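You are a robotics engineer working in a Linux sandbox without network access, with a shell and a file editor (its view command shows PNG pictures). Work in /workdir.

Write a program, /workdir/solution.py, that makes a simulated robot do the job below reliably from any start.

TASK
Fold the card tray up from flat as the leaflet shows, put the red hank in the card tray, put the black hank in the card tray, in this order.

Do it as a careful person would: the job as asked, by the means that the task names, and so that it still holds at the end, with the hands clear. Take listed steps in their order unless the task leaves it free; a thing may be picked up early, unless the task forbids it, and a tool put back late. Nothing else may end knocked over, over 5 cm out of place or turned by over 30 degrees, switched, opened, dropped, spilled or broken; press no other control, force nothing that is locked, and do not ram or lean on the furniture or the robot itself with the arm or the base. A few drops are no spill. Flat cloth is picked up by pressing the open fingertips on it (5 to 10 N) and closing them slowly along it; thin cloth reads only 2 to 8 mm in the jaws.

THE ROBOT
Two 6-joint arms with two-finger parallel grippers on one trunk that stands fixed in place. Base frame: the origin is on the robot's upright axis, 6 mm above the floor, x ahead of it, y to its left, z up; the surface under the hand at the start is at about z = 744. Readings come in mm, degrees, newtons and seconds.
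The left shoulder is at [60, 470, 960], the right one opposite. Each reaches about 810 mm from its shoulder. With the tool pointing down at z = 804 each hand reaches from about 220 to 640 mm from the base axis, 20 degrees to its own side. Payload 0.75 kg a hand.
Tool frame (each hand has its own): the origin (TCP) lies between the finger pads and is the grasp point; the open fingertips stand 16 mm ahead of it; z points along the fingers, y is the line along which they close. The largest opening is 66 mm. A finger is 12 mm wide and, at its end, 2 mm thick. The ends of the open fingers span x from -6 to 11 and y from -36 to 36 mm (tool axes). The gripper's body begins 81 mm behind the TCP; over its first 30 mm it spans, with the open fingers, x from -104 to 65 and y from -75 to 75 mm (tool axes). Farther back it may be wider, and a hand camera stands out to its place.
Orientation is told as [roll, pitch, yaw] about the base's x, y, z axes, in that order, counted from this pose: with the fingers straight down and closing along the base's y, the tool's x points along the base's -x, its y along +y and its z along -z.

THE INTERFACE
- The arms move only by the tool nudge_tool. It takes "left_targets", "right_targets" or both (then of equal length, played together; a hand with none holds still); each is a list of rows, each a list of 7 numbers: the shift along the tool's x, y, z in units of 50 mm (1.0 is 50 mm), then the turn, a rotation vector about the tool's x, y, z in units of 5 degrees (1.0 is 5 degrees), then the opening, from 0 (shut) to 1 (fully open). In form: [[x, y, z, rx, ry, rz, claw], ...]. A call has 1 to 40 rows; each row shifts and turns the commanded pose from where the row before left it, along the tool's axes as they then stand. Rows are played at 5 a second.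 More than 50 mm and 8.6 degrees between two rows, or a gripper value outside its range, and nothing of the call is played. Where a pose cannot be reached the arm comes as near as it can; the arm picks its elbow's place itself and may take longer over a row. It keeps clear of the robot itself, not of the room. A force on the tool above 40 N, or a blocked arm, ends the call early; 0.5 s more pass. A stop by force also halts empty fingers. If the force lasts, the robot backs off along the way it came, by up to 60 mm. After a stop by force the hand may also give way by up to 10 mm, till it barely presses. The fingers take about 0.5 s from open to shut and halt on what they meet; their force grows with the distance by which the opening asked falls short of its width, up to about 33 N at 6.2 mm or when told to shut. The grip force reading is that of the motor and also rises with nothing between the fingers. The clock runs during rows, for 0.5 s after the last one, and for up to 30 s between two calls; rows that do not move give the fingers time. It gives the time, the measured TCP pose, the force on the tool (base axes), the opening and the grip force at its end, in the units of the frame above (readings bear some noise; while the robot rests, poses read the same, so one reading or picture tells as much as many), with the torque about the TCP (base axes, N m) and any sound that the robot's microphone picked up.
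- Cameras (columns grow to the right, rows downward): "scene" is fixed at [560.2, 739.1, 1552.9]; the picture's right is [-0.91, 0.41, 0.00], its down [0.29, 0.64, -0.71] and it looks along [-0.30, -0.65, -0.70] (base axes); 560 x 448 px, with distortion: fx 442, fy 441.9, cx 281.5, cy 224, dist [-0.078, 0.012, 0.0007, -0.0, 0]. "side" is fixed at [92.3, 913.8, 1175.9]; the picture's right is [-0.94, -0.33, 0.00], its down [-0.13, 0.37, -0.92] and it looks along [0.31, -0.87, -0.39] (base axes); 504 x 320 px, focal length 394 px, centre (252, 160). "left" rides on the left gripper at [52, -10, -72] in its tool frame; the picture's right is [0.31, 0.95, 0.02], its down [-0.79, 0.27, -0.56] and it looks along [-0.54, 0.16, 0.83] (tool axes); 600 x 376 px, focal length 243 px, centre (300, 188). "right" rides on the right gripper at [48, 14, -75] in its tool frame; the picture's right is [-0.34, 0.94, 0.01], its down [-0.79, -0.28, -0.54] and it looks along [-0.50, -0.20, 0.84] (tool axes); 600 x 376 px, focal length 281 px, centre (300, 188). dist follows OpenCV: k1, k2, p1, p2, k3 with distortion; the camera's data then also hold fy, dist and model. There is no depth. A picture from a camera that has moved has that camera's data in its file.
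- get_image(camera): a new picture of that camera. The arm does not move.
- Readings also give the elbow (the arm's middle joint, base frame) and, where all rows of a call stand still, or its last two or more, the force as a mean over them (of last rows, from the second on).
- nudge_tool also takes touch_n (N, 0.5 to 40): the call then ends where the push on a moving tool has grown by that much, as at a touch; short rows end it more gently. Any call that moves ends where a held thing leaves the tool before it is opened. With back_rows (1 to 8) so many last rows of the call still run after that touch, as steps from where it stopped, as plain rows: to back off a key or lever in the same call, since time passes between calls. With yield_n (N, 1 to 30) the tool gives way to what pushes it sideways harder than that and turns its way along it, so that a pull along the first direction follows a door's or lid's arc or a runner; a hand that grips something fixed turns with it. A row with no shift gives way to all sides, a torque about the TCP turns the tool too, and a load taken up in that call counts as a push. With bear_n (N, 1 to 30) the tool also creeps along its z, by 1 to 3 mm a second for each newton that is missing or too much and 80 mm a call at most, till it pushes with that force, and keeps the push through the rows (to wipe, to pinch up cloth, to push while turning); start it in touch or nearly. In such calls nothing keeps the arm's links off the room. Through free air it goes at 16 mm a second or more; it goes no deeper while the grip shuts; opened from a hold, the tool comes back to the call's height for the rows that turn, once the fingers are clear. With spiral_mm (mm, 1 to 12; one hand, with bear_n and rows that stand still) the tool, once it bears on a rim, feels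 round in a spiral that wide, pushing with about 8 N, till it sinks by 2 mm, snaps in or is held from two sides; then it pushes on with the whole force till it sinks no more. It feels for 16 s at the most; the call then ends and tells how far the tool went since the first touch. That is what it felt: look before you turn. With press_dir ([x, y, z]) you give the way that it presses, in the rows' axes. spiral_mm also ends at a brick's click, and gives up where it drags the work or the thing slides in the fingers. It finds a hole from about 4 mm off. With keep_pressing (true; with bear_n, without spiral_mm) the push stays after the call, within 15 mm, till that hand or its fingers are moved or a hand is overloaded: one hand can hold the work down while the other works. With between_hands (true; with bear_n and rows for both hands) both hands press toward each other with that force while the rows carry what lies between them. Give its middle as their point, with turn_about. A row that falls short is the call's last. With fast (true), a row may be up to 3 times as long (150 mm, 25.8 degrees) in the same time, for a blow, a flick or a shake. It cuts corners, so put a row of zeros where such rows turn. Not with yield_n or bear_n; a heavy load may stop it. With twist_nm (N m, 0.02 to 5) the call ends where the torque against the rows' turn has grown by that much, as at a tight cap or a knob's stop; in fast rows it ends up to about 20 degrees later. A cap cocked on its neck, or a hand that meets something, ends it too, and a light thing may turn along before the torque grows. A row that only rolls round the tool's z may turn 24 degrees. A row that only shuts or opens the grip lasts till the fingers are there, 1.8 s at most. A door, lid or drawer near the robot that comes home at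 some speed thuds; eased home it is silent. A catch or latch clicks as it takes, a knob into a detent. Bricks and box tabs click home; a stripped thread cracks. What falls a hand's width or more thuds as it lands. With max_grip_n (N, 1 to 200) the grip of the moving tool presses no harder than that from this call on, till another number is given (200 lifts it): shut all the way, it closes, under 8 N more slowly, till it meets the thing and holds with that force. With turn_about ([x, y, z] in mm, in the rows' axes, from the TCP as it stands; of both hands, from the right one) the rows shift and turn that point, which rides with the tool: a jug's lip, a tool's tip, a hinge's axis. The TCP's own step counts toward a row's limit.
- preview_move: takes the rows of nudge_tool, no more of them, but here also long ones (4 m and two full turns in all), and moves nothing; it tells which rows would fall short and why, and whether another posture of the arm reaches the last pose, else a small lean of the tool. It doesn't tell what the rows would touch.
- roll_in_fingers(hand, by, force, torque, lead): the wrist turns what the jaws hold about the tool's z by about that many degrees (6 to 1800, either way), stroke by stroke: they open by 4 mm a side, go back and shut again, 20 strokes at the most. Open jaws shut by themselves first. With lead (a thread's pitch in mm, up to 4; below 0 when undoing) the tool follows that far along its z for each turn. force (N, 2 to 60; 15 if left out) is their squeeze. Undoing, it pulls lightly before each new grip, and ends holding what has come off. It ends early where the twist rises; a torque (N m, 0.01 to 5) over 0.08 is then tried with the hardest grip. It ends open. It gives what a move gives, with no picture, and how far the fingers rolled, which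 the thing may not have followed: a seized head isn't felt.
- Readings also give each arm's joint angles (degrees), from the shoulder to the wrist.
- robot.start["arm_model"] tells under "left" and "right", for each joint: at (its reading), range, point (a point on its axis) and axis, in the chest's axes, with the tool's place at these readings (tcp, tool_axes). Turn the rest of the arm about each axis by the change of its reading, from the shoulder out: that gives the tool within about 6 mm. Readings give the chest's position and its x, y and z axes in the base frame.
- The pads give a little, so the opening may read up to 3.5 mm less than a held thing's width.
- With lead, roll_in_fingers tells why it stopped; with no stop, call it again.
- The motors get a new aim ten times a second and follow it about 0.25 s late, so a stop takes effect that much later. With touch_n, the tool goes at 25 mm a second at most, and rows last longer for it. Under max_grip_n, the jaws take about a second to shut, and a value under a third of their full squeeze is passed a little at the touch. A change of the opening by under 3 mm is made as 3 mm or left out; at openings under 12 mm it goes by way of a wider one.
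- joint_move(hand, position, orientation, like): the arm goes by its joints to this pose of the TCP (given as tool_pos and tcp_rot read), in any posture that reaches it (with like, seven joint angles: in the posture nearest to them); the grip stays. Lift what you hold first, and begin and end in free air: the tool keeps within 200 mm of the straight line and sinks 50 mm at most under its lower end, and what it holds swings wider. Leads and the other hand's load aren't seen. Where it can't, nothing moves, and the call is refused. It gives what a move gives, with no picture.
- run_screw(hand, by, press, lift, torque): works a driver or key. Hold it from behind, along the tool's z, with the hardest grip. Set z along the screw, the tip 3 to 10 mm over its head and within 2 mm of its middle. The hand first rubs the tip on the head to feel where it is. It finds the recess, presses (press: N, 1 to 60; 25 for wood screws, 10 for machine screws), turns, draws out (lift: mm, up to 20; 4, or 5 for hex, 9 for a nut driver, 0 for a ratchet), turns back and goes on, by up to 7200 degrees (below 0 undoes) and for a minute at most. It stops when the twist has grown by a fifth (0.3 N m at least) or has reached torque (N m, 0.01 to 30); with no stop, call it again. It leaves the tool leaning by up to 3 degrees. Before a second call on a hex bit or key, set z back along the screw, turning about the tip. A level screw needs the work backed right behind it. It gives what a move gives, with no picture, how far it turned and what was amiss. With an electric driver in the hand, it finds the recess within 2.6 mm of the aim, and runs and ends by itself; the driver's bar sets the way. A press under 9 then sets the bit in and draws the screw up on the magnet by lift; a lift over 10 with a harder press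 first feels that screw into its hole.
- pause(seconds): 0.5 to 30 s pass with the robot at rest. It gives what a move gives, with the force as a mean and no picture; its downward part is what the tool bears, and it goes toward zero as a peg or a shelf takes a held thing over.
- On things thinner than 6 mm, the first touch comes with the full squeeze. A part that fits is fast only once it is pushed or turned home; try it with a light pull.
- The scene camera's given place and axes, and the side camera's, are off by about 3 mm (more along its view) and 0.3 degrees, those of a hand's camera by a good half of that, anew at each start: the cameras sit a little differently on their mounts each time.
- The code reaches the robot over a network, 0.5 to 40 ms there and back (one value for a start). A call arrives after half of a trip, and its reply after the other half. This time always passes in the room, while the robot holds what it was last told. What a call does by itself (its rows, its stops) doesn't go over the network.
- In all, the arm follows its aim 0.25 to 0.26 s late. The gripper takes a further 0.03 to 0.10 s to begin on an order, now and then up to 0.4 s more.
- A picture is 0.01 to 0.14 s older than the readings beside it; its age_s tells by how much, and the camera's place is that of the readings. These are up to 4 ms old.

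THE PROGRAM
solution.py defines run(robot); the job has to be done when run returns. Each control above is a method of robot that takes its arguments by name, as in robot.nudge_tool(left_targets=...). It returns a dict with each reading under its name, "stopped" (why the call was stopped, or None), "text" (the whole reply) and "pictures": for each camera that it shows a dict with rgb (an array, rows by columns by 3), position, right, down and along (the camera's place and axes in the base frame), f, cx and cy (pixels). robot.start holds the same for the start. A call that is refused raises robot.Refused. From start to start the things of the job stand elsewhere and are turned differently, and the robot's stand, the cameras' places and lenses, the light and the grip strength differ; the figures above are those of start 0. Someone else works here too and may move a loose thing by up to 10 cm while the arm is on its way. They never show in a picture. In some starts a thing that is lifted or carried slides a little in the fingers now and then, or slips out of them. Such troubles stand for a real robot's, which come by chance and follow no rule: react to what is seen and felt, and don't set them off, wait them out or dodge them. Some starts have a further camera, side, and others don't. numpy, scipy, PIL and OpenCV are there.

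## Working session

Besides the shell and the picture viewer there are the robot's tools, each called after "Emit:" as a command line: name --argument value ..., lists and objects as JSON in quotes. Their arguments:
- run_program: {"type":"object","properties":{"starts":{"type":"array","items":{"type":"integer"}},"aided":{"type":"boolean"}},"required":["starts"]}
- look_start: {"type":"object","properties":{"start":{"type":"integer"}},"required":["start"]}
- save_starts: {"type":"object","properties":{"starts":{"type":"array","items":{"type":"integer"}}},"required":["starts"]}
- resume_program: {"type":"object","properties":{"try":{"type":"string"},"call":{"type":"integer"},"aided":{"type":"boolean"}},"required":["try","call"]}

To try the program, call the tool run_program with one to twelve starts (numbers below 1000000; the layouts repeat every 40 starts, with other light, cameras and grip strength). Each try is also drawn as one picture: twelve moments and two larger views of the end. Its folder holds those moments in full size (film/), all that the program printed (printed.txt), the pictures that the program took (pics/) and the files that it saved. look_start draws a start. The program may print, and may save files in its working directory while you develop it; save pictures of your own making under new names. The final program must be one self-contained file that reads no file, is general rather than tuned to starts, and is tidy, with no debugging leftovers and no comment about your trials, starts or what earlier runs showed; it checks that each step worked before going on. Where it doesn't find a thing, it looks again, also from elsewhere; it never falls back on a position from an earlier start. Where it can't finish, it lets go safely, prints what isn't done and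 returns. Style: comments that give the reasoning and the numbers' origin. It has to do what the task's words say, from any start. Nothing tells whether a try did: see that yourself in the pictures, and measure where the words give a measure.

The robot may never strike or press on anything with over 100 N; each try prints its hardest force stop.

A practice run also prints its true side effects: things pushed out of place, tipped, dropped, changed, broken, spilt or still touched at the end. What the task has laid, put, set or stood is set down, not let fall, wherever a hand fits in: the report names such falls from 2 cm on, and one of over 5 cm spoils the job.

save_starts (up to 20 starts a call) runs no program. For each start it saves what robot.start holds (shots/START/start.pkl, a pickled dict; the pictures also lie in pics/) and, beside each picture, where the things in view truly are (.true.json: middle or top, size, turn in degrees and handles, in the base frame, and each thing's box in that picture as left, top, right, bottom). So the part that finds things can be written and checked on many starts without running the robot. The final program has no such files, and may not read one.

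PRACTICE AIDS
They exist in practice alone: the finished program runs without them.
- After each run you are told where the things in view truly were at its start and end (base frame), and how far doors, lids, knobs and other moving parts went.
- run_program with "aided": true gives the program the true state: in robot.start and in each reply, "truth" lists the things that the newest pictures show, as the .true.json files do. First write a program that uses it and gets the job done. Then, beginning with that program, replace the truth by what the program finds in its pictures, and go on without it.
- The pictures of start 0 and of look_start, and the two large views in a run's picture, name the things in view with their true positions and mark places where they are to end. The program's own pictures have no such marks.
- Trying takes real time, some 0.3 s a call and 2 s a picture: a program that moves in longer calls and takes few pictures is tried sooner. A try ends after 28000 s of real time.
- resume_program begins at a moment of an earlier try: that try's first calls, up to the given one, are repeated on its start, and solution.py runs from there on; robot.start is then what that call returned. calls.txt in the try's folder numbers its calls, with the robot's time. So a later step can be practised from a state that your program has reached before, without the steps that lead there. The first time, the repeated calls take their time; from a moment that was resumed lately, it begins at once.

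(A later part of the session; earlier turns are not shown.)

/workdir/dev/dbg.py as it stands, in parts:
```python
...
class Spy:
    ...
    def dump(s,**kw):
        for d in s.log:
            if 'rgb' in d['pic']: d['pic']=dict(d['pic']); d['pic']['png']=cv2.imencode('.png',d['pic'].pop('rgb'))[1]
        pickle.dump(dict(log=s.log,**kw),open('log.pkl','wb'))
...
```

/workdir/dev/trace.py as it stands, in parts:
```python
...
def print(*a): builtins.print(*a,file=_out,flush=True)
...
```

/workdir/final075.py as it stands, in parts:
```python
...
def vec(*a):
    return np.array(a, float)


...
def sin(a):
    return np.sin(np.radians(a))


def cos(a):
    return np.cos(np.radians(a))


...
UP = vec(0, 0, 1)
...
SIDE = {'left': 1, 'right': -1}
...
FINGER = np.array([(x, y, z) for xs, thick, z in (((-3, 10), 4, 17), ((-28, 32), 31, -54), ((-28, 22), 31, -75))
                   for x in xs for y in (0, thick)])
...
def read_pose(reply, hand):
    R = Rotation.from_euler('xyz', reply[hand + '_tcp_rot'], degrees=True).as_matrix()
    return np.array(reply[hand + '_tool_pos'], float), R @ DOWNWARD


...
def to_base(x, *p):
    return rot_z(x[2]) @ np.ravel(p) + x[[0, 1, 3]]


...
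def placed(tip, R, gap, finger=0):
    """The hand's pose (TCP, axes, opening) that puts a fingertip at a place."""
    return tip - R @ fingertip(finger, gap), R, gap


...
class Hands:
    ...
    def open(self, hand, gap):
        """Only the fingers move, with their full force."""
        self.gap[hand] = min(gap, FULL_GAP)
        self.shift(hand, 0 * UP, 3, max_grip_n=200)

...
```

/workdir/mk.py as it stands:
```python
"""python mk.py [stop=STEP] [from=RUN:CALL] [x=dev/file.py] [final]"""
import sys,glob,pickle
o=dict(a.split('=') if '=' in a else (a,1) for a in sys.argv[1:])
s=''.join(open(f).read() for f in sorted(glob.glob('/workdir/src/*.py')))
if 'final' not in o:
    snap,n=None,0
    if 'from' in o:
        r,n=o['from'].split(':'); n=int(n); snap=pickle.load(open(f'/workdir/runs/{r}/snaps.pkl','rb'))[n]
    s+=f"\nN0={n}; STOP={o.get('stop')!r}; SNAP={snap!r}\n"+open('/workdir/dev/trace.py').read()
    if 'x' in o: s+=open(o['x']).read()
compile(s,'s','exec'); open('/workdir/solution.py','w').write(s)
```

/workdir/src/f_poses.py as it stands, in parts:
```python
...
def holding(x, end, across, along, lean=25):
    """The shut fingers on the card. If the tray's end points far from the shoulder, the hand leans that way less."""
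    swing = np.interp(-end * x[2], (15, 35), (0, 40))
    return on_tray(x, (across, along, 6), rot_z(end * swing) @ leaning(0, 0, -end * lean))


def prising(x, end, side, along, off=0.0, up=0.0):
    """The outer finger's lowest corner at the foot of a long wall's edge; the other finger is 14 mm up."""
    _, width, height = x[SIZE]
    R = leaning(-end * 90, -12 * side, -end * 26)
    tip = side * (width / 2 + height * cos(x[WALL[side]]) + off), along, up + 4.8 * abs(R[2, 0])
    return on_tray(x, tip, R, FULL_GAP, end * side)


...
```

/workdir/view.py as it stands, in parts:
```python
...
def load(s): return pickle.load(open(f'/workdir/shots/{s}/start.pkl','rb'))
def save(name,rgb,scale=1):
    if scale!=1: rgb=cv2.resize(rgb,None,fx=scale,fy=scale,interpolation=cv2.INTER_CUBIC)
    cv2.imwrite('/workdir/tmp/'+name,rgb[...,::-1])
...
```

Emit:
run_program --starts '[266,247,158]' --aided true

```text
start 266: the program ran to its end; ended at 302 s after 205 calls; force stops 0; side effects: lead tray is still touched; picture: runs/077_start266/film.png
truly, at the start (base frame, mm): card tray middle [422.0, -76.0, 754.0], turned -63.0 degrees; red hank middle [533.0, 211.0, 764.0], turned 83.0 degrees; card tray inside top [425.0, -74.0, 756.0], turned -63.0 degrees; black hank middle [362.0, -522.0, 764.0], turned -158.0 degrees; card tray left outer wall middle [361.0, 43.0, 754.0], turned to 0.0 degrees (shut 90.0, open 0.0); card tray left wall top middle [347.0, 71.0, 754.0], turned to 0.0 degrees (shut 90.0, open 0.0); card tray left inner wall middle [333.0, 98.0, 754.0], turned to 0.0 degrees (shut 90.0, open 0.0); card tray left front ear middle [272.0, 0.0, 754.0], turned to 0.0 degrees (shut 90.0, open 0.0); card tray left back ear middle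 [450.0, 90.0, 754.0], turned to 0.0 degrees (shut 90.0, open 0.0); card tray right front ear middle [394.0, -242.0, 754.0], turned to 0.0 degrees (shut 90.0, open 0.0); card tray front wall middle [332.0, -122.0, 754.0], turned to 0.0 degrees (shut 90.0, open 0.0); card tray back wall middle [512.0, -30.0, 754.0], turned to 0.0 degrees (shut 90.0, open 0.0); card tray right outer wall middle [482.0, -195.0, 754.0], turned to 0.0 degrees (shut 90.0, open 0.0); card tray right wall top middle [496.0, -223.0, 754.0], turned to 0.0 degrees (shut 90.0, open 0.0); card tray right inner wall middle [510.0, -250.0, 754.0], turned to 0.0 degrees (shut 90.0, open 0.0); card tray right back ear middle [572.0, -152.0, 754.0], turned to 0.0 degrees (shut 90.0, open 0.0)
truly, at the end (base frame, mm): card tray middle [361.0, -19.0, 754.0], turned -86.0 degrees; red hank middle [533.0, 211.0, 764.0], turned 83.0 degrees; card tray inside top [365.0, -19.0, 756.0], turned -86.0 degrees; black hank middle [362.0, -522.0, 764.0], turned -158.0 degrees; card tray front wall middle [284.0, -25.0, 782.0], turned to 83.2 degrees (shut 90.0, open 0.0); card tray back wall middle [436.0, -14.0, 782.0], turned to 85.9 degrees (shut 90.0, open 0.0); card tray right outer wall middle [370.0, -153.0, 754.0], turned to 0.0 degrees (shut 90.0, open 0.0); card tray right front ear middle [290.0, -160.0, 780.0], turned to -7.1 degrees (shut 90.0, open 0.0); card tray left inner wall middle [347.0, 176.0, 754.0], turned to -0.1 degrees (shut 90.0, open 0.0); card tray left wall top middle [349.0, 145.0, 754.0], turned to 0.1 degrees (shut 90.0, open 0.0); card tray right back ear middle [451.0, -148.0, 780.0], turned to -10.7 degrees (shut 90.0, open 0.0); card tray right wall top middle [372.0,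 -184.0, 754.0], turned to 0.0 degrees (shut 90.0, open 0.0); card tray left front ear middle [271.0, 110.0, 780.0], turned to -7.1 degrees (shut 90.0, open 0.0); card tray left outer wall middle [351.0, 114.0, 754.0], turned to -0.0 degrees (shut 90.0, open 0.0); card tray left back ear middle [432.0, 121.0, 780.0], turned to -10.7 degrees (shut 90.0, open 0.0); card tray right inner wall middle [374.0, -214.0, 754.0], turned to -0.0 degrees (shut 90.0, open 0.0)
truly, parts that move: card tray left outer wall turns from 90 (shut) to 0 (open) degrees: 0 at the start, 0 to 1.9 on the way, -0 at the end; card tray left wall top turns from 90 (shut) to 0 (open) degrees: 0 at the start, 0 to 0.2 on the way, 0.1 at the end; card tray left inner wall turns from 90 (shut) to 0 (open) degrees: 0 at the start, -0.1 to 0 on the way, -0.1 at the end; card tray left front ear turns from 90 (shut) to 0 (open) degrees: 0 at the start, -18.9 to 0 on the way, -7.1 at the end; card tray left back ear turns from 90 (shut) to 0 (open) degrees: 0 at the start, -23.9 to 1.8 on the way, -10.7 at the end; card tray right front ear turns from 90 (shut) to 0 (open) degrees: 0 at the start, -18.9 to 0 on the way, -7.1 at the end; card tray front wall turns from 90 (shut) to 0 (open) degrees: 0 at the start, 0 to 144.7 on the way, 83.2 at the end; card tray back wall turns from 90 (shut) to 0 (open) degrees: 0 at the start, 0 to 144.8 on the way, 85.9 at the end

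start 247: the program ran to its end; ended at 330 s after 227 calls; force stops 0; side effects: lead tray is still touched; picture: runs/077_start247/film.png
truly, at the start (base frame, mm): card tray middle [314.0, 37.0, 747.0], turned -83.0 degrees; red hank middle [370.0, 412.0, 757.0], turned -4.0 degrees; card tray inside top [319.0, 37.0, 748.0], turned -83.0 degrees; black hank middle [397.0, -266.0, 757.0], turned -144.0 degrees; card tray right outer wall middle [331.0, -107.0, 747.0], turned to 0.0 degrees (shut 90.0, open 0.0); card tray right wall top middle [335.0, -142.0, 747.0], turned to 0.0 degrees (shut 90.0, open 0.0); card tray right back ear middle [437.0, -94.0, 747.0], turned to 0.0 degrees (shut 90.0, open 0.0); card tray right inner wall middle [339.0, -176.0, 747.0], turned to 0.0 degrees (shut 90.0, open 0.0); card tray right front ear middle [225.0, -119.0, 747.0], turned to 0.0 degrees (shut 90.0, open 0.0); card tray back wall middle [421.0, 49.0, 747.0], turned to 0.0 degrees (shut 90.0, open 0.0); card tray front wall middle [207.0, 24.0, 747.0], turned to 0.0 degrees (shut 90.0, open 0.0); card tray left outer wall middle [297.0, 180.0, 747.0], turned to 0.0 degrees (shut 90.0, open 0.0); card tray left wall top middle [293.0, 215.0, 747.0], turned to 0.0 degrees (shut 90.0, open 0.0); card tray left inner wall middle [289.0, 249.0, 747.0], turned to 0.0 degrees (shut 90.0, open 0.0); card tray left back ear middle [403.0, 193.0, 747.0], turned to 0.0 degrees (shut 90.0, open 0.0); card tray left front ear middle [191.0, 168.0, 747.0], turned to 0.0 degrees (shut 90.0, open 0.0)
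truly, at the end (base frame, mm): card tray middle [388.0, 32.0, 747.0], turned -82.0 degrees; red hank middle [370.0, 412.0, 757.0], turned -4.0 degrees; card tray inside top [393.0, 32.0, 748.0], turned -82.0 degrees; black hank middle [397.0, -266.0, 757.0], turned -144.0 degrees; card tray back wall middle [467.0, 42.0, 778.0], turned to 85.3 degrees (shut 90.0, open 0.0); card tray front wall middle [310.0, 21.0, 778.0], turned to 85.8 degrees (shut 90.0, open 0.0); card tray right front ear middle [324.0, -122.0, 776.0], turned to -9.8 degrees (shut 90.0, open 0.0); card tray left outer wall middle [369.0, 175.0, 747.0], turned to 0.0 degrees (shut 90.0, open 0.0); card tray left back ear middle [455.0, 186.0, 776.0], turned to -12.8 degrees (shut 90.0, open 0.0); card tray right wall top middle [413.0, -146.0, 747.0], turned to -0.0 degrees (shut 90.0, open 0.0); card tray right inner wall middle [417.0, -180.0, 747.0], turned to -0.0 degrees (shut 90.0, open 0.0); card tray left front ear middle [285.0, 163.0, 776.0], turned to -9.8 degrees (shut 90.0, open 0.0); card tray left wall top middle [364.0, 210.0, 747.0], turned to 0.0 degrees (shut 90.0, open 0.0); card tray right outer wall middle [408.0, -112.0, 747.0], turned to 0.0 degrees (shut 90.0, open 0.0); card tray right back ear middle [494.0, -99.0, 776.0], turned to -12.8 degrees (shut 90.0, open 0.0); card tray left inner wall middle [360.0, 243.0, 747.0], turned to 0.0 degrees (shut 90.0, open 0.0)
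truly, parts that move: card tray right outer wall turns from 90 (shut) to 0 (open) degrees: 0 at the start, 0 to 0 on the way, 0 at the end; card tray right wall top turns from 90 (shut) to 0 (open) degrees: 0 at the start, 0 to 0 on the way, -0 at the end; card tray right back ear turns from 90 (shut) to 0 (open) degrees: 0 at the start, -27.9 to 0 on the way, -12.8 at the end; card tray right inner wall turns from 90 (shut) to 0 (open) degrees: 0 at the start, 0 to 0 on the way, -0 at the end; card tray right front ear turns from 90 (shut) to 0 (open) degrees: 0 at the start, -22.6 to 0 on the way, -9.8 at the end; card tray back wall turns from 90 (shut) to 0 (open) degrees: 0 at the start, 0 to 146.7 on the way, 85.3 at the end; card tray front wall turns from 90 (shut) to 0 (open) degrees: 0 at the start, 0 to 144.5 on the way, 85.8 at the end; card tray left outer wall turns from 90 (shut) to 0 (open) degrees: 0 at the start, 0 to 0.1 on the way, 0 at the end

start 158: the program ran to its end; ended at 288 s after 202 calls; force stops 0; side effects: lead tray is still touched; picture: runs/077_start158/film.png
truly, at the start (base frame, mm): card tray middle [468.0, -5.0, 748.0], turned -101.0 degrees; red hank middle [297.0, 305.0, 759.0], turned -148.0 degrees; card tray inside top [472.0, -6.0, 750.0], turned -101.0 degrees; black hank middle [537.0, -275.0, 759.0], turned 10.0 degrees; card tray right front ear middle [344.0, -117.0, 748.0], turned to 0.0 degrees (shut 90.0, open 0.0); card tray right wall top middle [437.0, -162.0, 748.0], turned to 0.0 degrees (shut 90.0, open 0.0); card tray right inner wall middle [432.0, -191.0, 748.0], turned to 0.0 degrees (shut 90.0, open 0.0); card tray left front ear middle [395.0, 145.0, 748.0], turned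 to 0.0 degrees (shut 90.0, open 0.0); card tray right outer wall middle [443.0, -133.0, 748.0], turned to 0.0 degrees (shut 90.0, open 0.0); card tray front wall middle [368.0, 15.0, 748.0], turned to 0.0 degrees (shut 90.0, open 0.0); card tray left outer wall middle [493.0, 123.0, 748.0], turned to 0.0 degrees (shut 90.0, open 0.0); card tray left wall top middle [499.0, 152.0, 748.0], turned to 0.0 degrees (shut 90.0, open 0.0); card tray left inner wall middle [504.0, 181.0, 748.0], turned to 0.0 degrees (shut 90.0, open 0.0); card tray right back ear middle [541.0, -155.0, 748.0], turned to 0.0 degrees (shut 90.0, open 0.0); card tray back wall middle [568.0, -24.0, 748.0], turned to 0.0 degrees (shut 90.0, open 0.0); card tray left back ear middle [592.0, 107.0, 748.0], turned to 0.0 degrees (shut 90.0, open 0.0)
truly, at the end (base frame, mm): card tray middle [397.0, -2.0, 748.0], turned -86.0 degrees; red hank middle [297.0, 305.0, 759.0], turned -148.0 degrees; card tray inside top [401.0, -2.0, 750.0], turned -86.0 degrees; black hank middle [537.0, -275.0, 759.0], turned 10.0 degrees; card tray front wall middle [319.0, -7.0, 775.0], turned to 82.9 degrees (shut 90.0, open 0.0); card tray back wall middle [473.0, 3.0, 775.0], turned to 85.8 degrees (shut 90.0, open 0.0); card tray right outer wall middle [405.0, -132.0, 748.0], turned to 0.0 degrees (shut 90.0, open 0.0); card tray left inner wall middle [385.0, 187.0, 749.0], turned to -0.0 degrees (shut 90.0, open 0.0); card tray right front ear middle [320.0, -140.0, 773.0], turned to -12.6 degrees (shut 90.0, open 0.0); card tray left wall top middle [387.0, 158.0, 749.0], turned to -0.0 degrees (shut 90.0, open 0.0); card tray left front ear middle [303.0, 125.0, 773.0], turned to -12.6 degrees (shut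 90.0, open 0.0); card tray right wall top middle [407.0, -162.0, 749.0], turned to 0.0 degrees (shut 90.0, open 0.0); card tray left outer wall middle [389.0, 128.0, 749.0], turned to 0.0 degrees (shut 90.0, open 0.0); card tray right back ear middle [487.0, -130.0, 773.0], turned to -10.3 degrees (shut 90.0, open 0.0); card tray left back ear middle [471.0, 136.0, 773.0], turned to -10.3 degrees (shut 90.0, open 0.0); card tray right inner wall middle [408.0, -191.0, 749.0], turned to -0.0 degrees (shut 90.0, open 0.0)
truly, parts that move: card tray right front ear turns from 90 (shut) to 0 (open) degrees: 0 at the start, -27.2 to 0.1 on the way, -12.6 at the end; card tray right wall top turns from 90 (shut) to 0 (open) degrees: 0 at the start, 0 to 0 on the way, 0 at the end; card tray right inner wall turns from 90 (shut) to 0 (open) degrees: 0 at the start, 0 to 0 on the way, -0 at the end; card tray left front ear turns from 90 (shut) to 0 (open) degrees: 0 at the start, -27.2 to 0 on the way, -12.6 at the end; card tray right outer wall turns from 90 (shut) to 0 (open) degrees: 0 at the start, 0 to 0.4 on the way, 0 at the end; card tray front wall turns from 90 (shut) to 0 (open) degrees: 0 at the start, 0 to 145.9 on the way, 82.9 at the end; card tray left outer wall turns from 90 (shut) to 0 (open) degrees: 0 at the start, 0 to 0 on the way, 0 at the end; card tray left wall top turns from 90 (shut) to 0 (open) degrees: 0 at the start, 0 to 0 on the way, -0 at the end
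```

```bash
cd /workdir && sed -n '/== raise_wall\[1\]/,$p' runs/077_start266/out.txt | cut -c1-170 | head -90; diff <(cut -d' ' -f1,2,4 runs/077_start266/calls.txt | head -175) <(cut -d' ' -f1,2,4 runs/075_start266/calls.txt | head -175) | head -8; cp solution.py dev077.py
cat > solution.py <<'E'
def run(robot):
    print(robot.start['text'])
    for c in ('side','left','right'): robot.get_image(camera=c)
E
```

```text
== raise_wall[1] call 102 t=156 real=181
== draw[-1 -1 350 -20 5] call 102 t=156 real=182
 103 l shift [6 130 4] f[-1 3 1] g0.0 |426,-77 y29
look 109 [0.99] [422 -76 29] F85 lf-7 rf-8  TRUE F86 lf-7 lb1 rf-7 |426,-77 y29
 110 r pinch[-1 0] e[-3 -1 -1] [-78 -36 31] f[-1 -1 3] g1.9 F84 |424,-78 y28
 111 r pinch[-1 0] e[4 1 3] [-71 -34 35] f[-2 -1 -1] g1.9 F83 |360,-19 y4 t1
 112 r pinch[-1 40 -20] e[-1 1 -3] [-80 -34 74] f[1 1 -2] g40.8 |360,-19 y4
look 117 [0.99] [355 -18 4] F83 lf-7 rf-7  TRUE F83 lf-7 lb1 rf-7 |360,-19 y4
room wall_needs (1, 1, 70) [35]
look 123 [0.98] [355 -18 4] F83 lf-7 rf-7  TRUE F83 lf-7 lb1 rf-7 |360,-19 y4
 124 r holdi[-25 38 25] e[5 -2 0] [-20 36 6] f[1 1 1] g0.0 
 125 r bear [-21 36 3] f[0 -3 21] g0.0 
 126 r bear [-21 36 3] f[-10 -1 23] g0.0 
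look 131 [0.98] [356 -18 4] F84 lf-7 rf-8  TRUE F83 lf-7 lb1 rf-7 |360,-19 y4
== prise[1 1 70 14] call 131 t=198 real=223
 132 l prisi[1 70 14 8] e[-0 2 1] [110 75 17] f[0 -0 1] g66.0 
 133 l prisi[1 70 7 3] e[-0 -0 -3] [102 73 9] f[2 -2 -0] g66.0 
 134 l prisi[1 70 0 -1] e[3 0 1] [98 73 8] f[6 -4 -2] g66.0 
 135 l shift [97 73 7] f[9 -5 -2] g66.0 
 136 l shift [97 71 7] f[12 -3 -2] g66.0 
 137 l bear [96 71 8] f[16 -2 -2] g66.0 
 138 l bear [96 71 10] f[16 -2 -4] g66.0 B4
 139 l bear [96 71 15] f[14 -2 -3] g66.0 B8
 140 l bear [95 70 19] f[16 -1 -4] g66.0 B13
 141 l bear [94 70 22] f[14 -1 -4] g66.0 B16
 142 l bear [93 70 28] f[15 0 -3] g66.0 B22
 143 l bear [42 43 33] f[5 -5 -2] g66.0 B6
look 149 [0.98] [357 -18 4] F84 B4 lf-8 rf-9  TRUE F83 B6 lf-7 lb1 rf-7 |360,-19 y4
== prise[1 1 70 14] call 149 t=219 real=254
 150 l prisi[1 70 14 8] e[-1 1 -0] [108 74 16] f[-0 -0 0] g66.0 
 151 l prisi[1 70 7 3] e[1 2 -2] [103 75 9] f[5 -3 -3] g66.0 
 152 l prisi[1 70 0 -1] e[1 -0 1] [96 73 8] f[7 -3 -2] g66.0 
 153 l shift [96 72 7] f[8 -4 0] g66.0 
 154 l shift [95 72 7] f[8 -4 -1] g66.0 
 155 l bear [95 71 7] f[11 -5 -1] g66.0 
 156 l bear [95 71 10] f[10 -2 -4] g66.0 B9
 157 l bear [94 71 14] f[10 -3 -3] g66.0 B14
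 158 l bear [93 71 18] f[9 -4 -3] g66.0 B18
 159 l bear [92 71 22] f[11 -4 -4] g66.0 B22
 160 l bear [91 71 24] f[10 -3 -5] g66.0 B24
 161 l bear [88 71 30] f[11 -3 -6] g66.0 B31
 162 l bear [84 71 37] f[9 -3 -4] g66.0 B40
 163 l bear [78 71 44] f[9 -1 -4] g66.0 B49
 164 l bear [73 70 52] f[9 -3 -3] g66.0 B56
 166 l shift [83 71 59] f[-4 3 0] g66.0 B30
look 172 [0.98] [357 -18 4] F84 B27 lf-8 rf-9  TRUE F83 B30 lf-7 lb1 rf-7 |360,-19 y4
 174 r shift [-21 33 3] f[-3 -2 3] g0.0 
look 179 [0.99] [356 -18 4] F84 B29 lf-7 rf-8  TRUE F83 B30 lf-7 lb1 rf-7 |360,-19 y4
 180 r holdi[-10 -10 25] e[1 -1 1] [-9 -12 6] f[0 0 2] g0.0 
 181 r bear [-11 -12 3] f[1 -2 19] g0.0 
 182 r bear [-11 -12 3] f[-5 1 21] g0.0 
== sweep[1 1 70] call 182 t=268 real=314
look 187 [0.97] [357 -18 4] F83 B27 lf-8 rf-9  TRUE F83 B30 lf-7 lb1 rf-7 |360,-19 y4
 188 l sweep[1 70 29 10] e[-3 1 -5] [92 72 8] f[-3 3 1] g66.0 
 189 l sweep[1 70 41] e[5 -0 1] [86 71 22] f[4 -5 -4] g60.2 B39
 190 l sweep[1 70 55] e[5 1 1] [80 72 31] f[8 -5 -2] g53.5 B52 |361,-19 y4
 191 l sweep[1 70 72] e[5 1 1] [67 72 39] f[7 -5 -4] g51.1 B69
 192 l sweep[1 70 89] e[3 2 -1] [52 73 44] f[8 -5 -5] g51.4 B86
 193 l sweep[1 70 106] e[3 3 4] [40 74 49] f[8 -4 -4] g51.4 B102
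 194 l sweep[1 70 120] e[3 1 4] [30 72 45] f[5 2 1] g51.1 B115
 195 l sweep[1 70 135] e[0 -1 2] [18 70 37] f[5 3 6] g50.9 B135 lb-1 rb-1
 196 l sweep[1 70 141] e[2 -1 3] [17 70 35] f[3 2 8] g50.9 B137 lb-5 rb-5
 197 l sweep[1 70 142] e[2 -1 3] [16 69 34] f[4 2 9] g51.1 B140 lb-10 rb-10
 198 l shift [14 69 31] f[6 1 12] g50.9 B144 lb-19 rb-19
 200 l sweep[1 70 80 8] e[-19 -7 -9] [44 64 33] f[-1 4 1] g50.6 B102 lb-11 rb-11
look 205 [0.99] [356 -18 4] F82 B87 lf-7 lb-12 rf-7 rb-8  TRUE F83 B86 lf-7 lb-11 rf-7 rb-11 |361,-19 y4
== turn_ear[1 -1] call 205 t=302 real=360
1,175c1,175
< 1 4.2 nudge_tool
< 2 4.2 get_image
< 3 4.3 get_image
< 4 8.7 nudge_tool
< 5 8.7 get_image
< 6 11.4 nudge_tool
< 7 11.4 get_image
```

Emit:
resume_program --try "075_start266" --call 167

```text
start 266: the program ran to its end; ended at 255 s after 3 calls; force stops 1, the hardest at 40 N; side effects: the hand isn't clear of lead tray; picture: runs/078_start266/film.png
truly, at the start (base frame, mm): card tray middle [422.0, -76.0, 754.0], turned -63.0 degrees; red hank middle [533.0, 211.0, 764.0], turned 83.0 degrees; card tray inside top [425.0, -74.0, 756.0], turned -63.0 degrees; black hank middle [362.0, -522.0, 764.0], turned -158.0 degrees; card tray left outer wall middle [361.0, 43.0, 754.0], turned to 0.0 degrees (shut 90.0, open 0.0); card tray left wall top middle [347.0, 71.0, 754.0], turned to 0.0 degrees (shut 90.0, open 0.0); card tray left inner wall middle [333.0, 98.0, 754.0], turned to 0.0 degrees (shut 90.0, open 0.0); card tray left front ear middle [272.0, 0.0, 754.0], turned to 0.0 degrees (shut 90.0, open 0.0); card tray left back ear middle [450.0, 90.0, 754.0], turned to 0.0 degrees (shut 90.0, open 0.0); card tray right front ear middle [394.0, -242.0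, 754.0], turned to 0.0 degrees (shut 90.0, open 0.0); card tray front wall middle [332.0, -122.0, 754.0], turned to 0.0 degrees (shut 90.0, open 0.0); card tray back wall middle [512.0, -30.0, 754.0], turned to 0.0 degrees (shut 90.0, open 0.0); card tray right outer wall middle [482.0, -195.0, 754.0], turned to 0.0 degrees (shut 90.0, open 0.0); card tray right wall top middle [496.0, -223.0, 754.0], turned to 0.0 degrees (shut 90.0, open 0.0); card tray right inner wall middle [510.0, -250.0, 754.0], turned to 0.0 degrees (shut 90.0, open 0.0); card tray right back ear middle [572.0, -152.0, 754.0], turned to 0.0 degrees (shut 90.0, open 0.0)
truly, at the end (base frame, mm): card tray middle [373.0, -39.0, 754.0], turned -84.0 degrees; red hank middle [533.0, 211.0, 764.0], turned 83.0 degrees; card tray inside top [377.0, -39.0, 756.0], turned -84.0 degrees; black hank middle [362.0, -522.0, 764.0], turned -158.0 degrees; card tray front wall middle [295.0, -47.0, 782.0], turned to 79.9 degrees (shut 90.0, open 0.0); card tray left outer wall middle [359.0, 94.0, 754.0], turned to 0.0 degrees (shut 90.0, open 0.0); card tray left back ear middle [458.0, 106.0, 758.0], turned to 0.7 degrees (shut 90.0, open 0.0); card tray back wall middle [473.0, -29.0, 758.0], turned to 7.0 degrees (shut 90.0, open 0.0); card tray left front ear middle [275.0, 86.0, 779.0], turned to -12.3 degrees (shut 90.0, open 0.0); card tray left wall top middle [356.0, 125.0, 754.0], turned to -0.0 degrees (shut 90.0, open 0.0); card tray left inner wall middle [353.0, 155.0, 754.0], turned to -0.0 degrees (shut 90.0, open 0.0); card tray right outer wall middle [387.0, -172.0, 754.0], turned to 0.0 degrees (shut 90.0, open 0.0); card tray right front ear middle [303.0, -182.0, 779.0], turned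 to -12.4 degrees (shut 90.0, open 0.0); card tray right wall top middle [390.0, -203.0, 754.0], turned to -0.0 degrees (shut 90.0, open 0.0); card tray right back ear middle [486.0, -163.0, 757.0], turned to 0.0 degrees (shut 90.0, open 0.0); card tray right inner wall middle [393.0, -233.0, 754.0], turned to 0.0 degrees (shut 90.0, open 0.0)
truly, parts that move: card tray left outer wall turns from 90 (shut) to 0 (open) degrees: 0 at the start, 0 to 1.9 on the way, 0 at the end; card tray left wall top turns from 90 (shut) to 0 (open) degrees: 0 at the start, 0 to 0 on the way, -0 at the end; card tray left inner wall turns from 90 (shut) to 0 (open) degrees: 0 at the start, 0 to 0 on the way, -0 at the end; card tray left front ear turns from 90 (shut) to 0 (open) degrees: 0 at the start, -27.3 to 0 on the way, -12.3 at the end; card tray left back ear turns from 90 (shut) to 0 (open) degrees: 0 at the start, 0 to 1.8 on the way, 0.7 at the end; card tray right front ear turns from 90 (shut) to 0 (open) degrees: 0 at the start, -27.3 to 0 on the way, -12.4 at the end; card tray front wall turns from 90 (shut) to 0 (open) degrees: 0 at the start, 0 to 146 on the way, 79.9 at the end; card tray back wall turns from 90 (shut) to 0 (open) degrees: 0 at the start, 0 to 23.7 on the way, 7 at the end
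time: 254.7
left_tool_pos: [417.5, 32.1, 839.3]
left_tcp_rot: [-12.3, -26.9, -81.5]
left_wrist_force: [3.8, -4.0, -2.4]
left_wrist_torque: [-0.06, -0.03, 0.07]
left_finger_gap: 66.0
left_grasp_force: 0.0
left_joint angles: [41.7, 42.4, 0.0, 72.8, 32.4, 56.3, -59.1]
left_elbow: [244.0, 305.9, 1141.0]
right_tool_pos: [355.0, -8.3, 773.7]
right_tcp_rot: [29.3, -3.8, 8.7]
right_wrist_force: [-1.0, 0.5, 0.9]
right_wrist_torque: [0.02, -0.08, -0.03]
right_finger_gap: 0.0
right_grasp_force: 0.0
right_joint angles: [50.6, 41.7, 0.0, 89.4, 38.2, 31.8, 11.1]
right_elbow: [215.1, -282.1, 1145.2]
left joints allow a turn about the tool's z of: [110.0, -230.0]
chest position: [-0.1, -0.0, 960.0]
chest axes: [[1.0, 0.0, 0.0], [0.0, 1.0, 0.0], [0.0, 0.0, 1.0]]
stops so far: 1, the hardest at 40 N
```

```bash
cd /workdir && python mk.py final && cat > flings.py <<'E'
import glob,re,numpy as np
out=[];n=0
for f in sorted(glob.glob('runs/0[5-9]*/out.txt')):
    if int(f[5:8])<55: continue
    cur=None;yaw=0
    for l in open(f):
        m=re.match(r'look \d+ \[.*?\] \[(-?\d+) (-?\d+) (-?\d+)\]',l)
        if m: yaw=int(m.group(3))
        m=re.match(r'== prise\[(-?\d+) (-?\d+) (-?\d+) (\d+)',l)
        if m: cur=[int(v) for v in m.groups()];prev=None;n+=1;continue
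        if l.startswith(('==','look')): cur=None
        m=re.match(r' \d+ [lr] (bear|shift) \[(-?\d+) (-?\d+) (-?\d+)\] f\[(.*?)\]',l)
        if cur and m:
            p=np.array([int(v) for v in m.groups()[1:4]])
            if prev is not None and np.linalg.norm(p-prev)>25: out.append((f[5:-8],cur,yaw,prev,p)); print(f[5:-8],cur,yaw,prev,p,p-prev,m.group(5))
            prev=p
print(n,len(out))
import pickle; pickle.dump(out,open('flings.pkl','wb'))
E
python flings.py | tail -70; python - <<'E'
from PIL import Image
import glob
ps=[p for p in sorted(glob.glob('/workdir/runs/078_start266/pics/*.png'))][-3:]
print(ps)
W=Image.new('RGB',(1620,760))
a=Image.open(ps[0]).convert('RGB').crop((130,50,380,240)).resize((1000,760),Image.LANCZOS); W.paste(a,(0,0))
for i,p in enumerate(ps[1:]): W.paste(Image.open(p).convert('RGB'),(1010,380*i))
W.save('/workdir/v.png')
E
```

```text
059_start175 [-1, -1, -70, 14] 9 [-100  -75   19] [-63 -87  39] [ 37 -12  20] 1 -1 -2
059_start175 [1, 1, 70, 14] 10 [104  70  27] [40 46 32] [-64 -24   5] 3 -6 -2
059_start185 [1, 1, 70, 14] 2 [93 71 30] [37 34 37] [-56 -37   7] 5 -4 -2
059_start186 [1, 1, 45, 14] 3 [92 45 28] [37 22 34] [-55 -23   6] 7 -6 -2
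059_start195 [-1, 1, 15, 14] 2 [97 14 31] [47 42 35] [-50  28   4] 6 5 -2
070_start126 [-1, 1, -45, 14] 1 [ 93 -47  19] [ 66 -27  21] [-27  20   2] 4 3 -2
070_start195 [-1, 1, 15, 14] 2 [98 12 32] [52 41 34] [-46  29   2] 5 4 -2
070_start203 [-1, -1, 15, 14] 2 [-92   8  26] [-67   8  60] [25  0 34] -9 3 6
070_start43 [-1, -1, 15, 14] 2 [-90   6  26] [-70   7  56] [20  1 30] -11 -1 6
070_start77 [-1, 1, -70, 14] -10 [ 94 -75  29] [ 59 -50  38] [-35  25   9] 4 5 -2
070_start83 [-1, -1, 15, 14] 7 [-100   14   28] [-81  14  56] [19  0 28] -12 -1 6
071_start104 [1, 1, 45, 13] 44 [96 45 22] [35 52 24] [-61   7   2] -0 -6 -2
071_start104 [1, 1, 45, 13] 44 [96 49 21] [39 58 21] [-57   9   0] -1 -4 -3
071_start104 [1, 1, 45, 13] 45 [97 48 22] [39 57 23] [-58   9   1] -0 -5 -3
071_start104 [1, 1, 45, 13] 45 [96 48 22] [45 57 23] [-51   9   1] 0 -4 -2
071_start104 [1, 1, 45, 13] 46 [87 52 21] [-3 67 20] [-90  15  -1] -0 -3 -3
071_start104 [-1, -1, -45, 14] 47 [-99 -38  10] [-77 -36  23] [22  2 13] -2 1 0
071_start104 [-1, -1, -45, 14] 47 [-99 -38  10] [-73 -35  26] [26  3 16] -3 1 1
071_start104 [-1, -1, -45, 16] 47 [-98 -43   9] [-68 -47  27] [30 -4 18] -4 1 1
071_start104 [-1, -1, -45, 18] 46 [-98 -36   9] [-69 -40  27] [29 -4 18] -3 1 1
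071_start113 [1, -1, 45, 14] -30 [-93  49  29] [-80  50  51] [13  1 22] -14 0 4
071_start113 [-1, 1, -45, 14] -11 [ 99 -47  26] [ 39 -25  31] [-60  22   5] 4 5 -2
071_start86 [-1, -1, 15, 14] 2 [-82   5  10] [-40 -16  22] [ 42 -21  12] 1 1 -2
071_start89 [-1, 1, -70, 14] 0 [ 94 -72  29] [ 56 -44  34] [-38  28   5] 3 5 -1
071_start95 [1, 1, 70, 14] 9 [104  71  25] [44 38 30] [-60 -33   5] 4 -5 -2
071_start98 [-1, 1, -15, 14] 10 [ 92 -18  31] [52 -5 33] [-40  13   2] 5 1 -2
072_start104 [1, 1, 45, 13] 44 [96 44 22] [36 51 24] [-60   7   2] -0 -4 -2
072_start104 [1, 1, 45, 13] 44 [96 49 21] [41 58 22] [-55   9   1] -0 -4 -2
072_start104 [1, 1, 45, 13] 45 [97 49 20] [39 59 20] [-58  10   0] -0 -3 -3
072_start104 [1, 1, 45, 13] 45 [98 48 21] [33 59 23] [-65  11   2] -2 -5 -3
072_start104 [1, 1, 45, 13] 46 [97 49 23] [37 60 23] [-60  11   0] -0 -4 -2
072_start104 [-1, -1, -45, 14] 46 [-99 -40  10] [-69 -46  28] [30 -6 18] -3 1 0
072_start104 [-1, -1, -45, 18] 46 [-99 -40   9] [-76 -42  23] [23 -2 14] -2 -0 -0
072_start104 [-1, -1, -45, 18] 46 [-98 -38  10] [-74 -43  24] [24 -5 14] -3 1 0
072_start104 [1, 1, 45, 13] 46 [95 43 22] [42 51 25] [-53   8   3] 0 -4 -3
072_start104 [1, 1, 45, 13] 47 [96 47 24] [34 57 26] [-62  10   2] 0 -4 -2
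072_start104 [1, 1, 45, 13] 47 [97 47 23] [45 58 25] [-52  11   2] -0 -5 -2
072_start104 [1, 1, 45, 14] 48 [97 44 19] [35 57 20] [-62  13   1] -2 -3 -3
072_start104 [1, 1, 45, 14] 48 [98 48 18] [49 60 19] [-49  12   1] -2 -4 -2
072_start104 [-1, -1, -45, 14] 49 [-87 -37  16] [-55 -41  30] [32 -4 14] -4 1 1
072_start104 [1, 1, 45, 14] 49 [97 48 22] [41 61 24] [-56  13   2] -1 -4 -2
072_start104 [1, 1, 45, 14] 49 [97 50 20] [42 63 22] [-55  13   2] -1 -4 -2
072_start104 [1, 1, 45, 14] 50 [98 42 21] [40 55 24] [-58  13   3] -1 -4 -3
072_start104 [1, 1, 45, 14] 50 [97 48 21] [38 62 24] [-59  14   3] -1 -4 -3
072_start104 [1, 1, 45, 14] 50 [97 46 24] [47 60 25] [-50  14   1] -1 -3 -3
072_start104 [-1, -1, -45, 14] 51 [-88 -43  16] [-58 -43  26] [30  0 10] -3 -0 1
072_start104 [-1, -1, -45, 16] 51 [-98 -40  10] [-73 -40  25] [25  0 15] -2 1 -0
072_start104 [-1, -1, -45, 18] 51 [-98 -24  10] [-64 -26  31] [34 -2 21] -3 -0 0
072_start104 [-1, -1, -45, 18] 51 [-98 -31  10] [-63 -32  32] [35 -1 22] -3 1 0
072_start108 [-1, 1, -45, 14] -10 [ 97 -46  22] [ 47 -19  26] [-50  27   4] 3 5 -3
072_start108 [-1, 1, -45, 14] -10 [ 97 -46  23] [ 61 -27  27] [-36  19   4] 2 4 -2
072_start123 [-1, -1, 15, 14] 2 [-94  10  27] [-68  10  61] [26  0 34] -9 1 6
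072_start43 [-1, -1, 15, 14] 6 [-88  13  36] [-65   9  53] [23 -4 17] -6 2 -1
072_start77 [-1, 1, -70, 14] -3 [ 87 -63  11] [ 52 -43  11] [-35  20   0] 8 4 -0
072_start92 [1, -1, 45, 14] -24 [-83  51  15] [-48  83  26] [35 32 11] 2 -1 -2
072_start92 [-1, 1, -70, 14] -5 [ 83 -72  23] [ 31 -43  27] [-52  29   4] 5 4 -2
072_start92 [-1, 1, -70, 14] -5 [ 84 -73  20] [ 47 -47  23] [-37  26   3] 2 5 -2
072_start98 [-1, 1, -15, 14] 10 [81 -5  9] [49  9 11] [-32  14   2] 4 2 -2
072_start98 [-1, 1, -15, 16] 10 [ 92 -16  28] [50  2 26] [-42  18  -2] 4 2 -2
074_start104 [1, 1, 70, 14] 43 [94 74 27] [43 81 31] [-51   7   4] -2 -3 -2
074_start113 [-1, 1, -70, 14] -30 [100 -68  21] [ 42 -55  28] [-58  13   7] -1 4 -3
074_start92 [-1, 1, -70, 14] -8 [ 84 -73  22] [ 38 -42  25] [-46  31   3] 3 4 -1
074_start92 [-1, 1, -70, 14] -8 [ 84 -71  22] [ 34 -39  26] [-50  32   4] 4 4 -2
074_start92 [-1, 1, -70, 16] -8 [ 84 -72  23] [ 33 -38  26] [-51  34   3] 6 3 -2
077_start158 [1, -1, 45, 14] -11 [-86  52  23] [-71  53  46] [15  1 23] -14 2 7
077_start158 [1, 1, 70, 14] 3 [91 71 28] [41 43 31] [-50 -28   3] 5 -4 -2
077_start247 [1, 1, 45, 14] 7 [102  46  33] [55 24 37] [-47 -22   4] 2 -3 -2
077_start266 [-1, -1, 45, 14] 27 [-88  41  28] [-72  41  51] [16  0 23] -12 -0 3
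077_start266 [1, 1, 70, 14] 4 [93 70 28] [42 43 33] [-51 -27   5] 5 -5 -2
316 101
['/workdir/runs/078_start266/pics/198_side.png', '/workdir/runs/078_start266/pics/199_left.png', '/workdir/runs/078_start266/pics/200_right.png']
```

View /workdir/v.png

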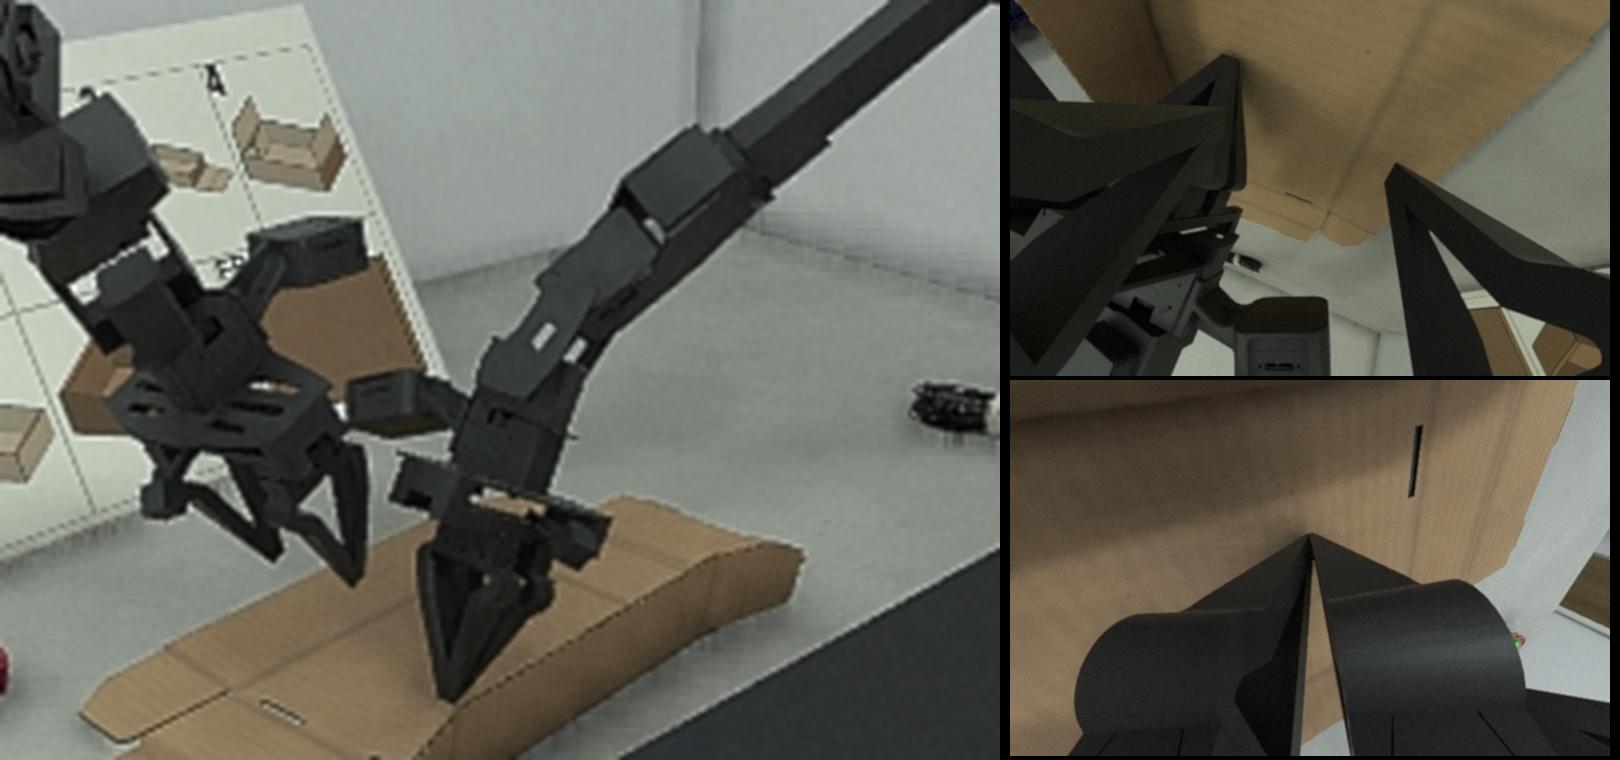

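```bash
cd /workdir && cat > clear.py <<'E'
import pickle,numpy as np
from solution import *
from scipy.optimize import nnls
def box(xs,ys,zs): return np.array([(a,b,c) for a in xs for b in ys for c in zs],float)
def parts(p,R,gap):
    P={'f+':(FINGER+(0,gap/2,0)),'f-':(FINGER+(0,gap/2,0))*(1,-1,1),'rail':box((-20,20),(-75,75),(-81,-110)),
       'cam':box((20,70),(-22,22),(-62,-100)),'big':box((-104,-50),(-25,25),(-96,-140)),'wrist':box((-32,32),(-32,32),(-110,-220))}
    return {k:v@R.T+p for k,v in P.items()}
def dist(A,B):
    D=(A[:,None]-B[None]).reshape(-1,3); w,_=nnls(np.r_[D.T,1e3*np.ones((1,len(D)))],vec(0,0,0,1e3)); return np.linalg.norm(w@D)/w.sum()
F=[f for f in pickle.load(open('flings.pkl','rb')) if '104' not in f[0] or f[0][:3]=='074']
def test(lean,back=32,acr=25):
    out=[]
    for name,(end,side,along,push),yaw,a,b in F:
        x=np.zeros(55); x[:7]=0,0,yaw,0,215,145,57
        p,R,g=prising(x,end,side,along); A=parts(*placed(to_base(x,b),R,g))
        p,R,g=holding(x,-end,-acr*side+3*side,end*(along-back),lean); B=parts(p-3*UP,R,g)
        out.append(min((round(dist(A[i],B[j])),i,j) for i in A for j in B)+(side,))
    return out
for a in ((25,),(30,),(35,),(25,45),(35,40),(25,32,35),(35,32,32)):
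    o=test(*a); d=np.array([v[0] for v in o]); print(a,len(d),'touch',(d<1).sum(),'<5',(d<5).sum(),'<10',(d<10).sum(),'median',np.median(d),Counter(v[1:] for v in o if v[0]<5))
E
python clear.py
```

```text
(25,) 69 touch 13 <5 14 <10 15 median 51.0 Counter({('f-', 'rail', 1): 8, ('f-', 'cam', -1): 2, ('f+', 'f-', 1): 2, ('big', 'big', 1): 1, ('f-', 'f+', 1): 1})
(30,) 69 touch 9 <5 13 <10 14 median 62.0 Counter({('f-', 'rail', 1): 8, ('f-', 'cam', -1): 2, ('f+', 'f-', 1): 2, ('f-', 'f+', 1): 1})
(35,) 69 touch 5 <5 5 <10 9 median 68.0 Counter({('f-', 'cam', -1): 2, ('f+', 'f-', 1): 2, ('f-', 'rail', 1): 1})
(25, 45) 69 touch 7 <5 13 <10 14 median 63.0 Counter({('f-', 'rail', 1): 9, ('f-', 'cam', -1): 2, ('f+', 'f-', 1): 2})
(35, 40) 69 touch 2 <5 4 <10 5 median 73.0 Counter({('f+', 'f-', 1): 2, ('f-', 'f-', -1): 1, ('f-', 'cam', -1): 1})
(25, 32, 35) 69 touch 6 <5 11 <10 14 median 53.0 Counter({('f-', 'rail', 1): 6, ('f-', 'cam', -1): 2, ('big', 'big', 1): 1, ('f-', 'f+', 1): 1, ('f+', 'f-', 1): 1})
(35, 32, 32) 69 touch 3 <5 4 <10 9 median 73.0 Counter({('f-', 'cam', -1): 2, ('f-', 'rail', 1): 1, ('f+', 'f-', 1): 1})
```

```bash
cd /workdir && cat >> clear.py <<'E'
import glob
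cams=[]
for f in glob.glob('shots/*/start.pkl'):
    s=pickle.load(open(f,'rb'))
    for h in SIDE:
        p,R=read_pose(s,h); c=(np.array(s['pictures'][h]['position'])-p)@R; cams.append(c*(1,-SIDE[h],1))
cams=np.array(cams); print(len(cams),cams.min(0).round(),cams.max(0).round())
for lean in (25,28,30,32,35):
    h=(16-cams[:,2])*cos(lean+2)+cams[:,1]*sin(lean+2)+3-14
    print(lean,np.percentile(h,[0,10,50]).round())
E
sed -i 's/^for a in .*/for a in ((25,),(30,40),(30,45),(30,50),(28,45),(25,55),(30,45,30)):/' clear.py; python clear.py
python - <<'E'
import glob,re,numpy as np
# how far the tray turns or slides during one prising, by hand, wall and place
import collections
D=collections.defaultdict(list)
for f in sorted(glob.glob('/workdir/runs/0[5-9]*/out.txt')):
    if int(f[14:17])<55: continue
    cur=None;last=None
    for l in open(f):
        m=re.match(r'== prise\[(-?\d+) (-?\d+) (-?\d+) (\d+)',l)
        if m: cur=[int(v) for v in m.groups()]
        m=re.match(r'look.*\|(-?\d+),(-?\d+) y(-?\d+)',l)
        if m:
            p=np.array([int(v) for v in m.groups()])
            if cur and last is not None: D[cur[1],cur[0]*cur[2]].append((round(np.linalg.norm((p-last)[:2])),int((p-last)[2]*cur[0]*cur[1])))
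            cur=None;last=p
for k in sorted(D):
    a=np.array(D[k]); print(k,len(a),'moved>4:',[tuple(map(int,v)) for v in a if v[0]>4 or abs(v[1])>2])
E
```

```text
(25,) 69 touch 13 <5 14 <10 15 median 51.0 Counter({('f-', 'rail', 1): 8, ('f-', 'cam', -1): 2, ('f+', 'f-', 1): 2, ('big', 'big', 1): 1, ('f-', 'f+', 1): 1})
(30, 40) 69 touch 5 <5 6 <10 13 median 66.0 Counter({('f-', 'cam', -1): 2, ('f-', 'rail', 1): 2, ('f+', 'f-', 1): 2})
(30, 45) 69 touch 4 <5 5 <10 6 median 68.0 Counter({('f+', 'f-', 1): 2, ('f-', 'f-', -1): 1, ('f-', 'rail', 1): 1, ('f-', 'cam', -1): 1})
(30, 50) 69 touch 2 <5 4 <10 5 median 71.0 Counter({('f+', 'rail', 1): 2, ('f-', 'f-', -1): 1, ('f-', 'cam', -1): 1})
(28, 45) 69 touch 5 <5 6 <10 13 median 66.0 Counter({('f-', 'cam', -1): 2, ('f-', 'rail', 1): 2, ('f+', 'f-', 1): 2})
(25, 55) 69 touch 4 <5 5 <10 7 median 67.0 Counter({('f+', 'f-', 1): 2, ('f-', 'f-', -1): 1, ('f-', 'rail', 1): 1, ('f-', 'cam', -1): 1})
(30, 45, 30) 69 touch 2 <5 4 <10 6 median 72.0 Counter({('f-', 'cam', -1): 2, ('f-', 'rail', 1): 1, ('f+', 'f-', 1): 1})
92 [ 42.   6. -77.] [ 58.  19. -69.]
25 [69. 71. 74.]
28 [67. 69. 72.]
30 [66. 68. 71.]
32 [64. 66. 70.]
35 [62. 64. 68.]
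(-1, -45) 3 moved>4: [(13, 5)]
(-1, -15) 30 moved>4: [(12, 4), (5, 2), (6, 1), (12, 3), (13, 4), (18, 6), (5, 2), (9, 3), (11, 3), (17, 5), (11, 3), (13, 5), (19, 5), (9, 2), (12, 4), (16, 6), (7, 2), (15, 4)]
(-1, 15) 18 moved>4: [(17, 6), (9, 2), (7, 1), (10, 4), (12, 4), (11, 3), (10, 4), (9, 3)]
(-1, 45) 71 moved>4: [(9, 4), (6, 2), (5, 2), (8, 3), (8, 2), (5, 1)]
(-1, 70) 19 moved>4: [(5, 3)]
(1, -75) 2 moved>4: [(6, 3)]
(1, -15) 4 moved>4: []
(1, 15) 11 moved>4: []
(1, 45) 78 moved>4: []
(1, 70) 79 moved>4: []
(1, 85) 1 moved>4: []
```

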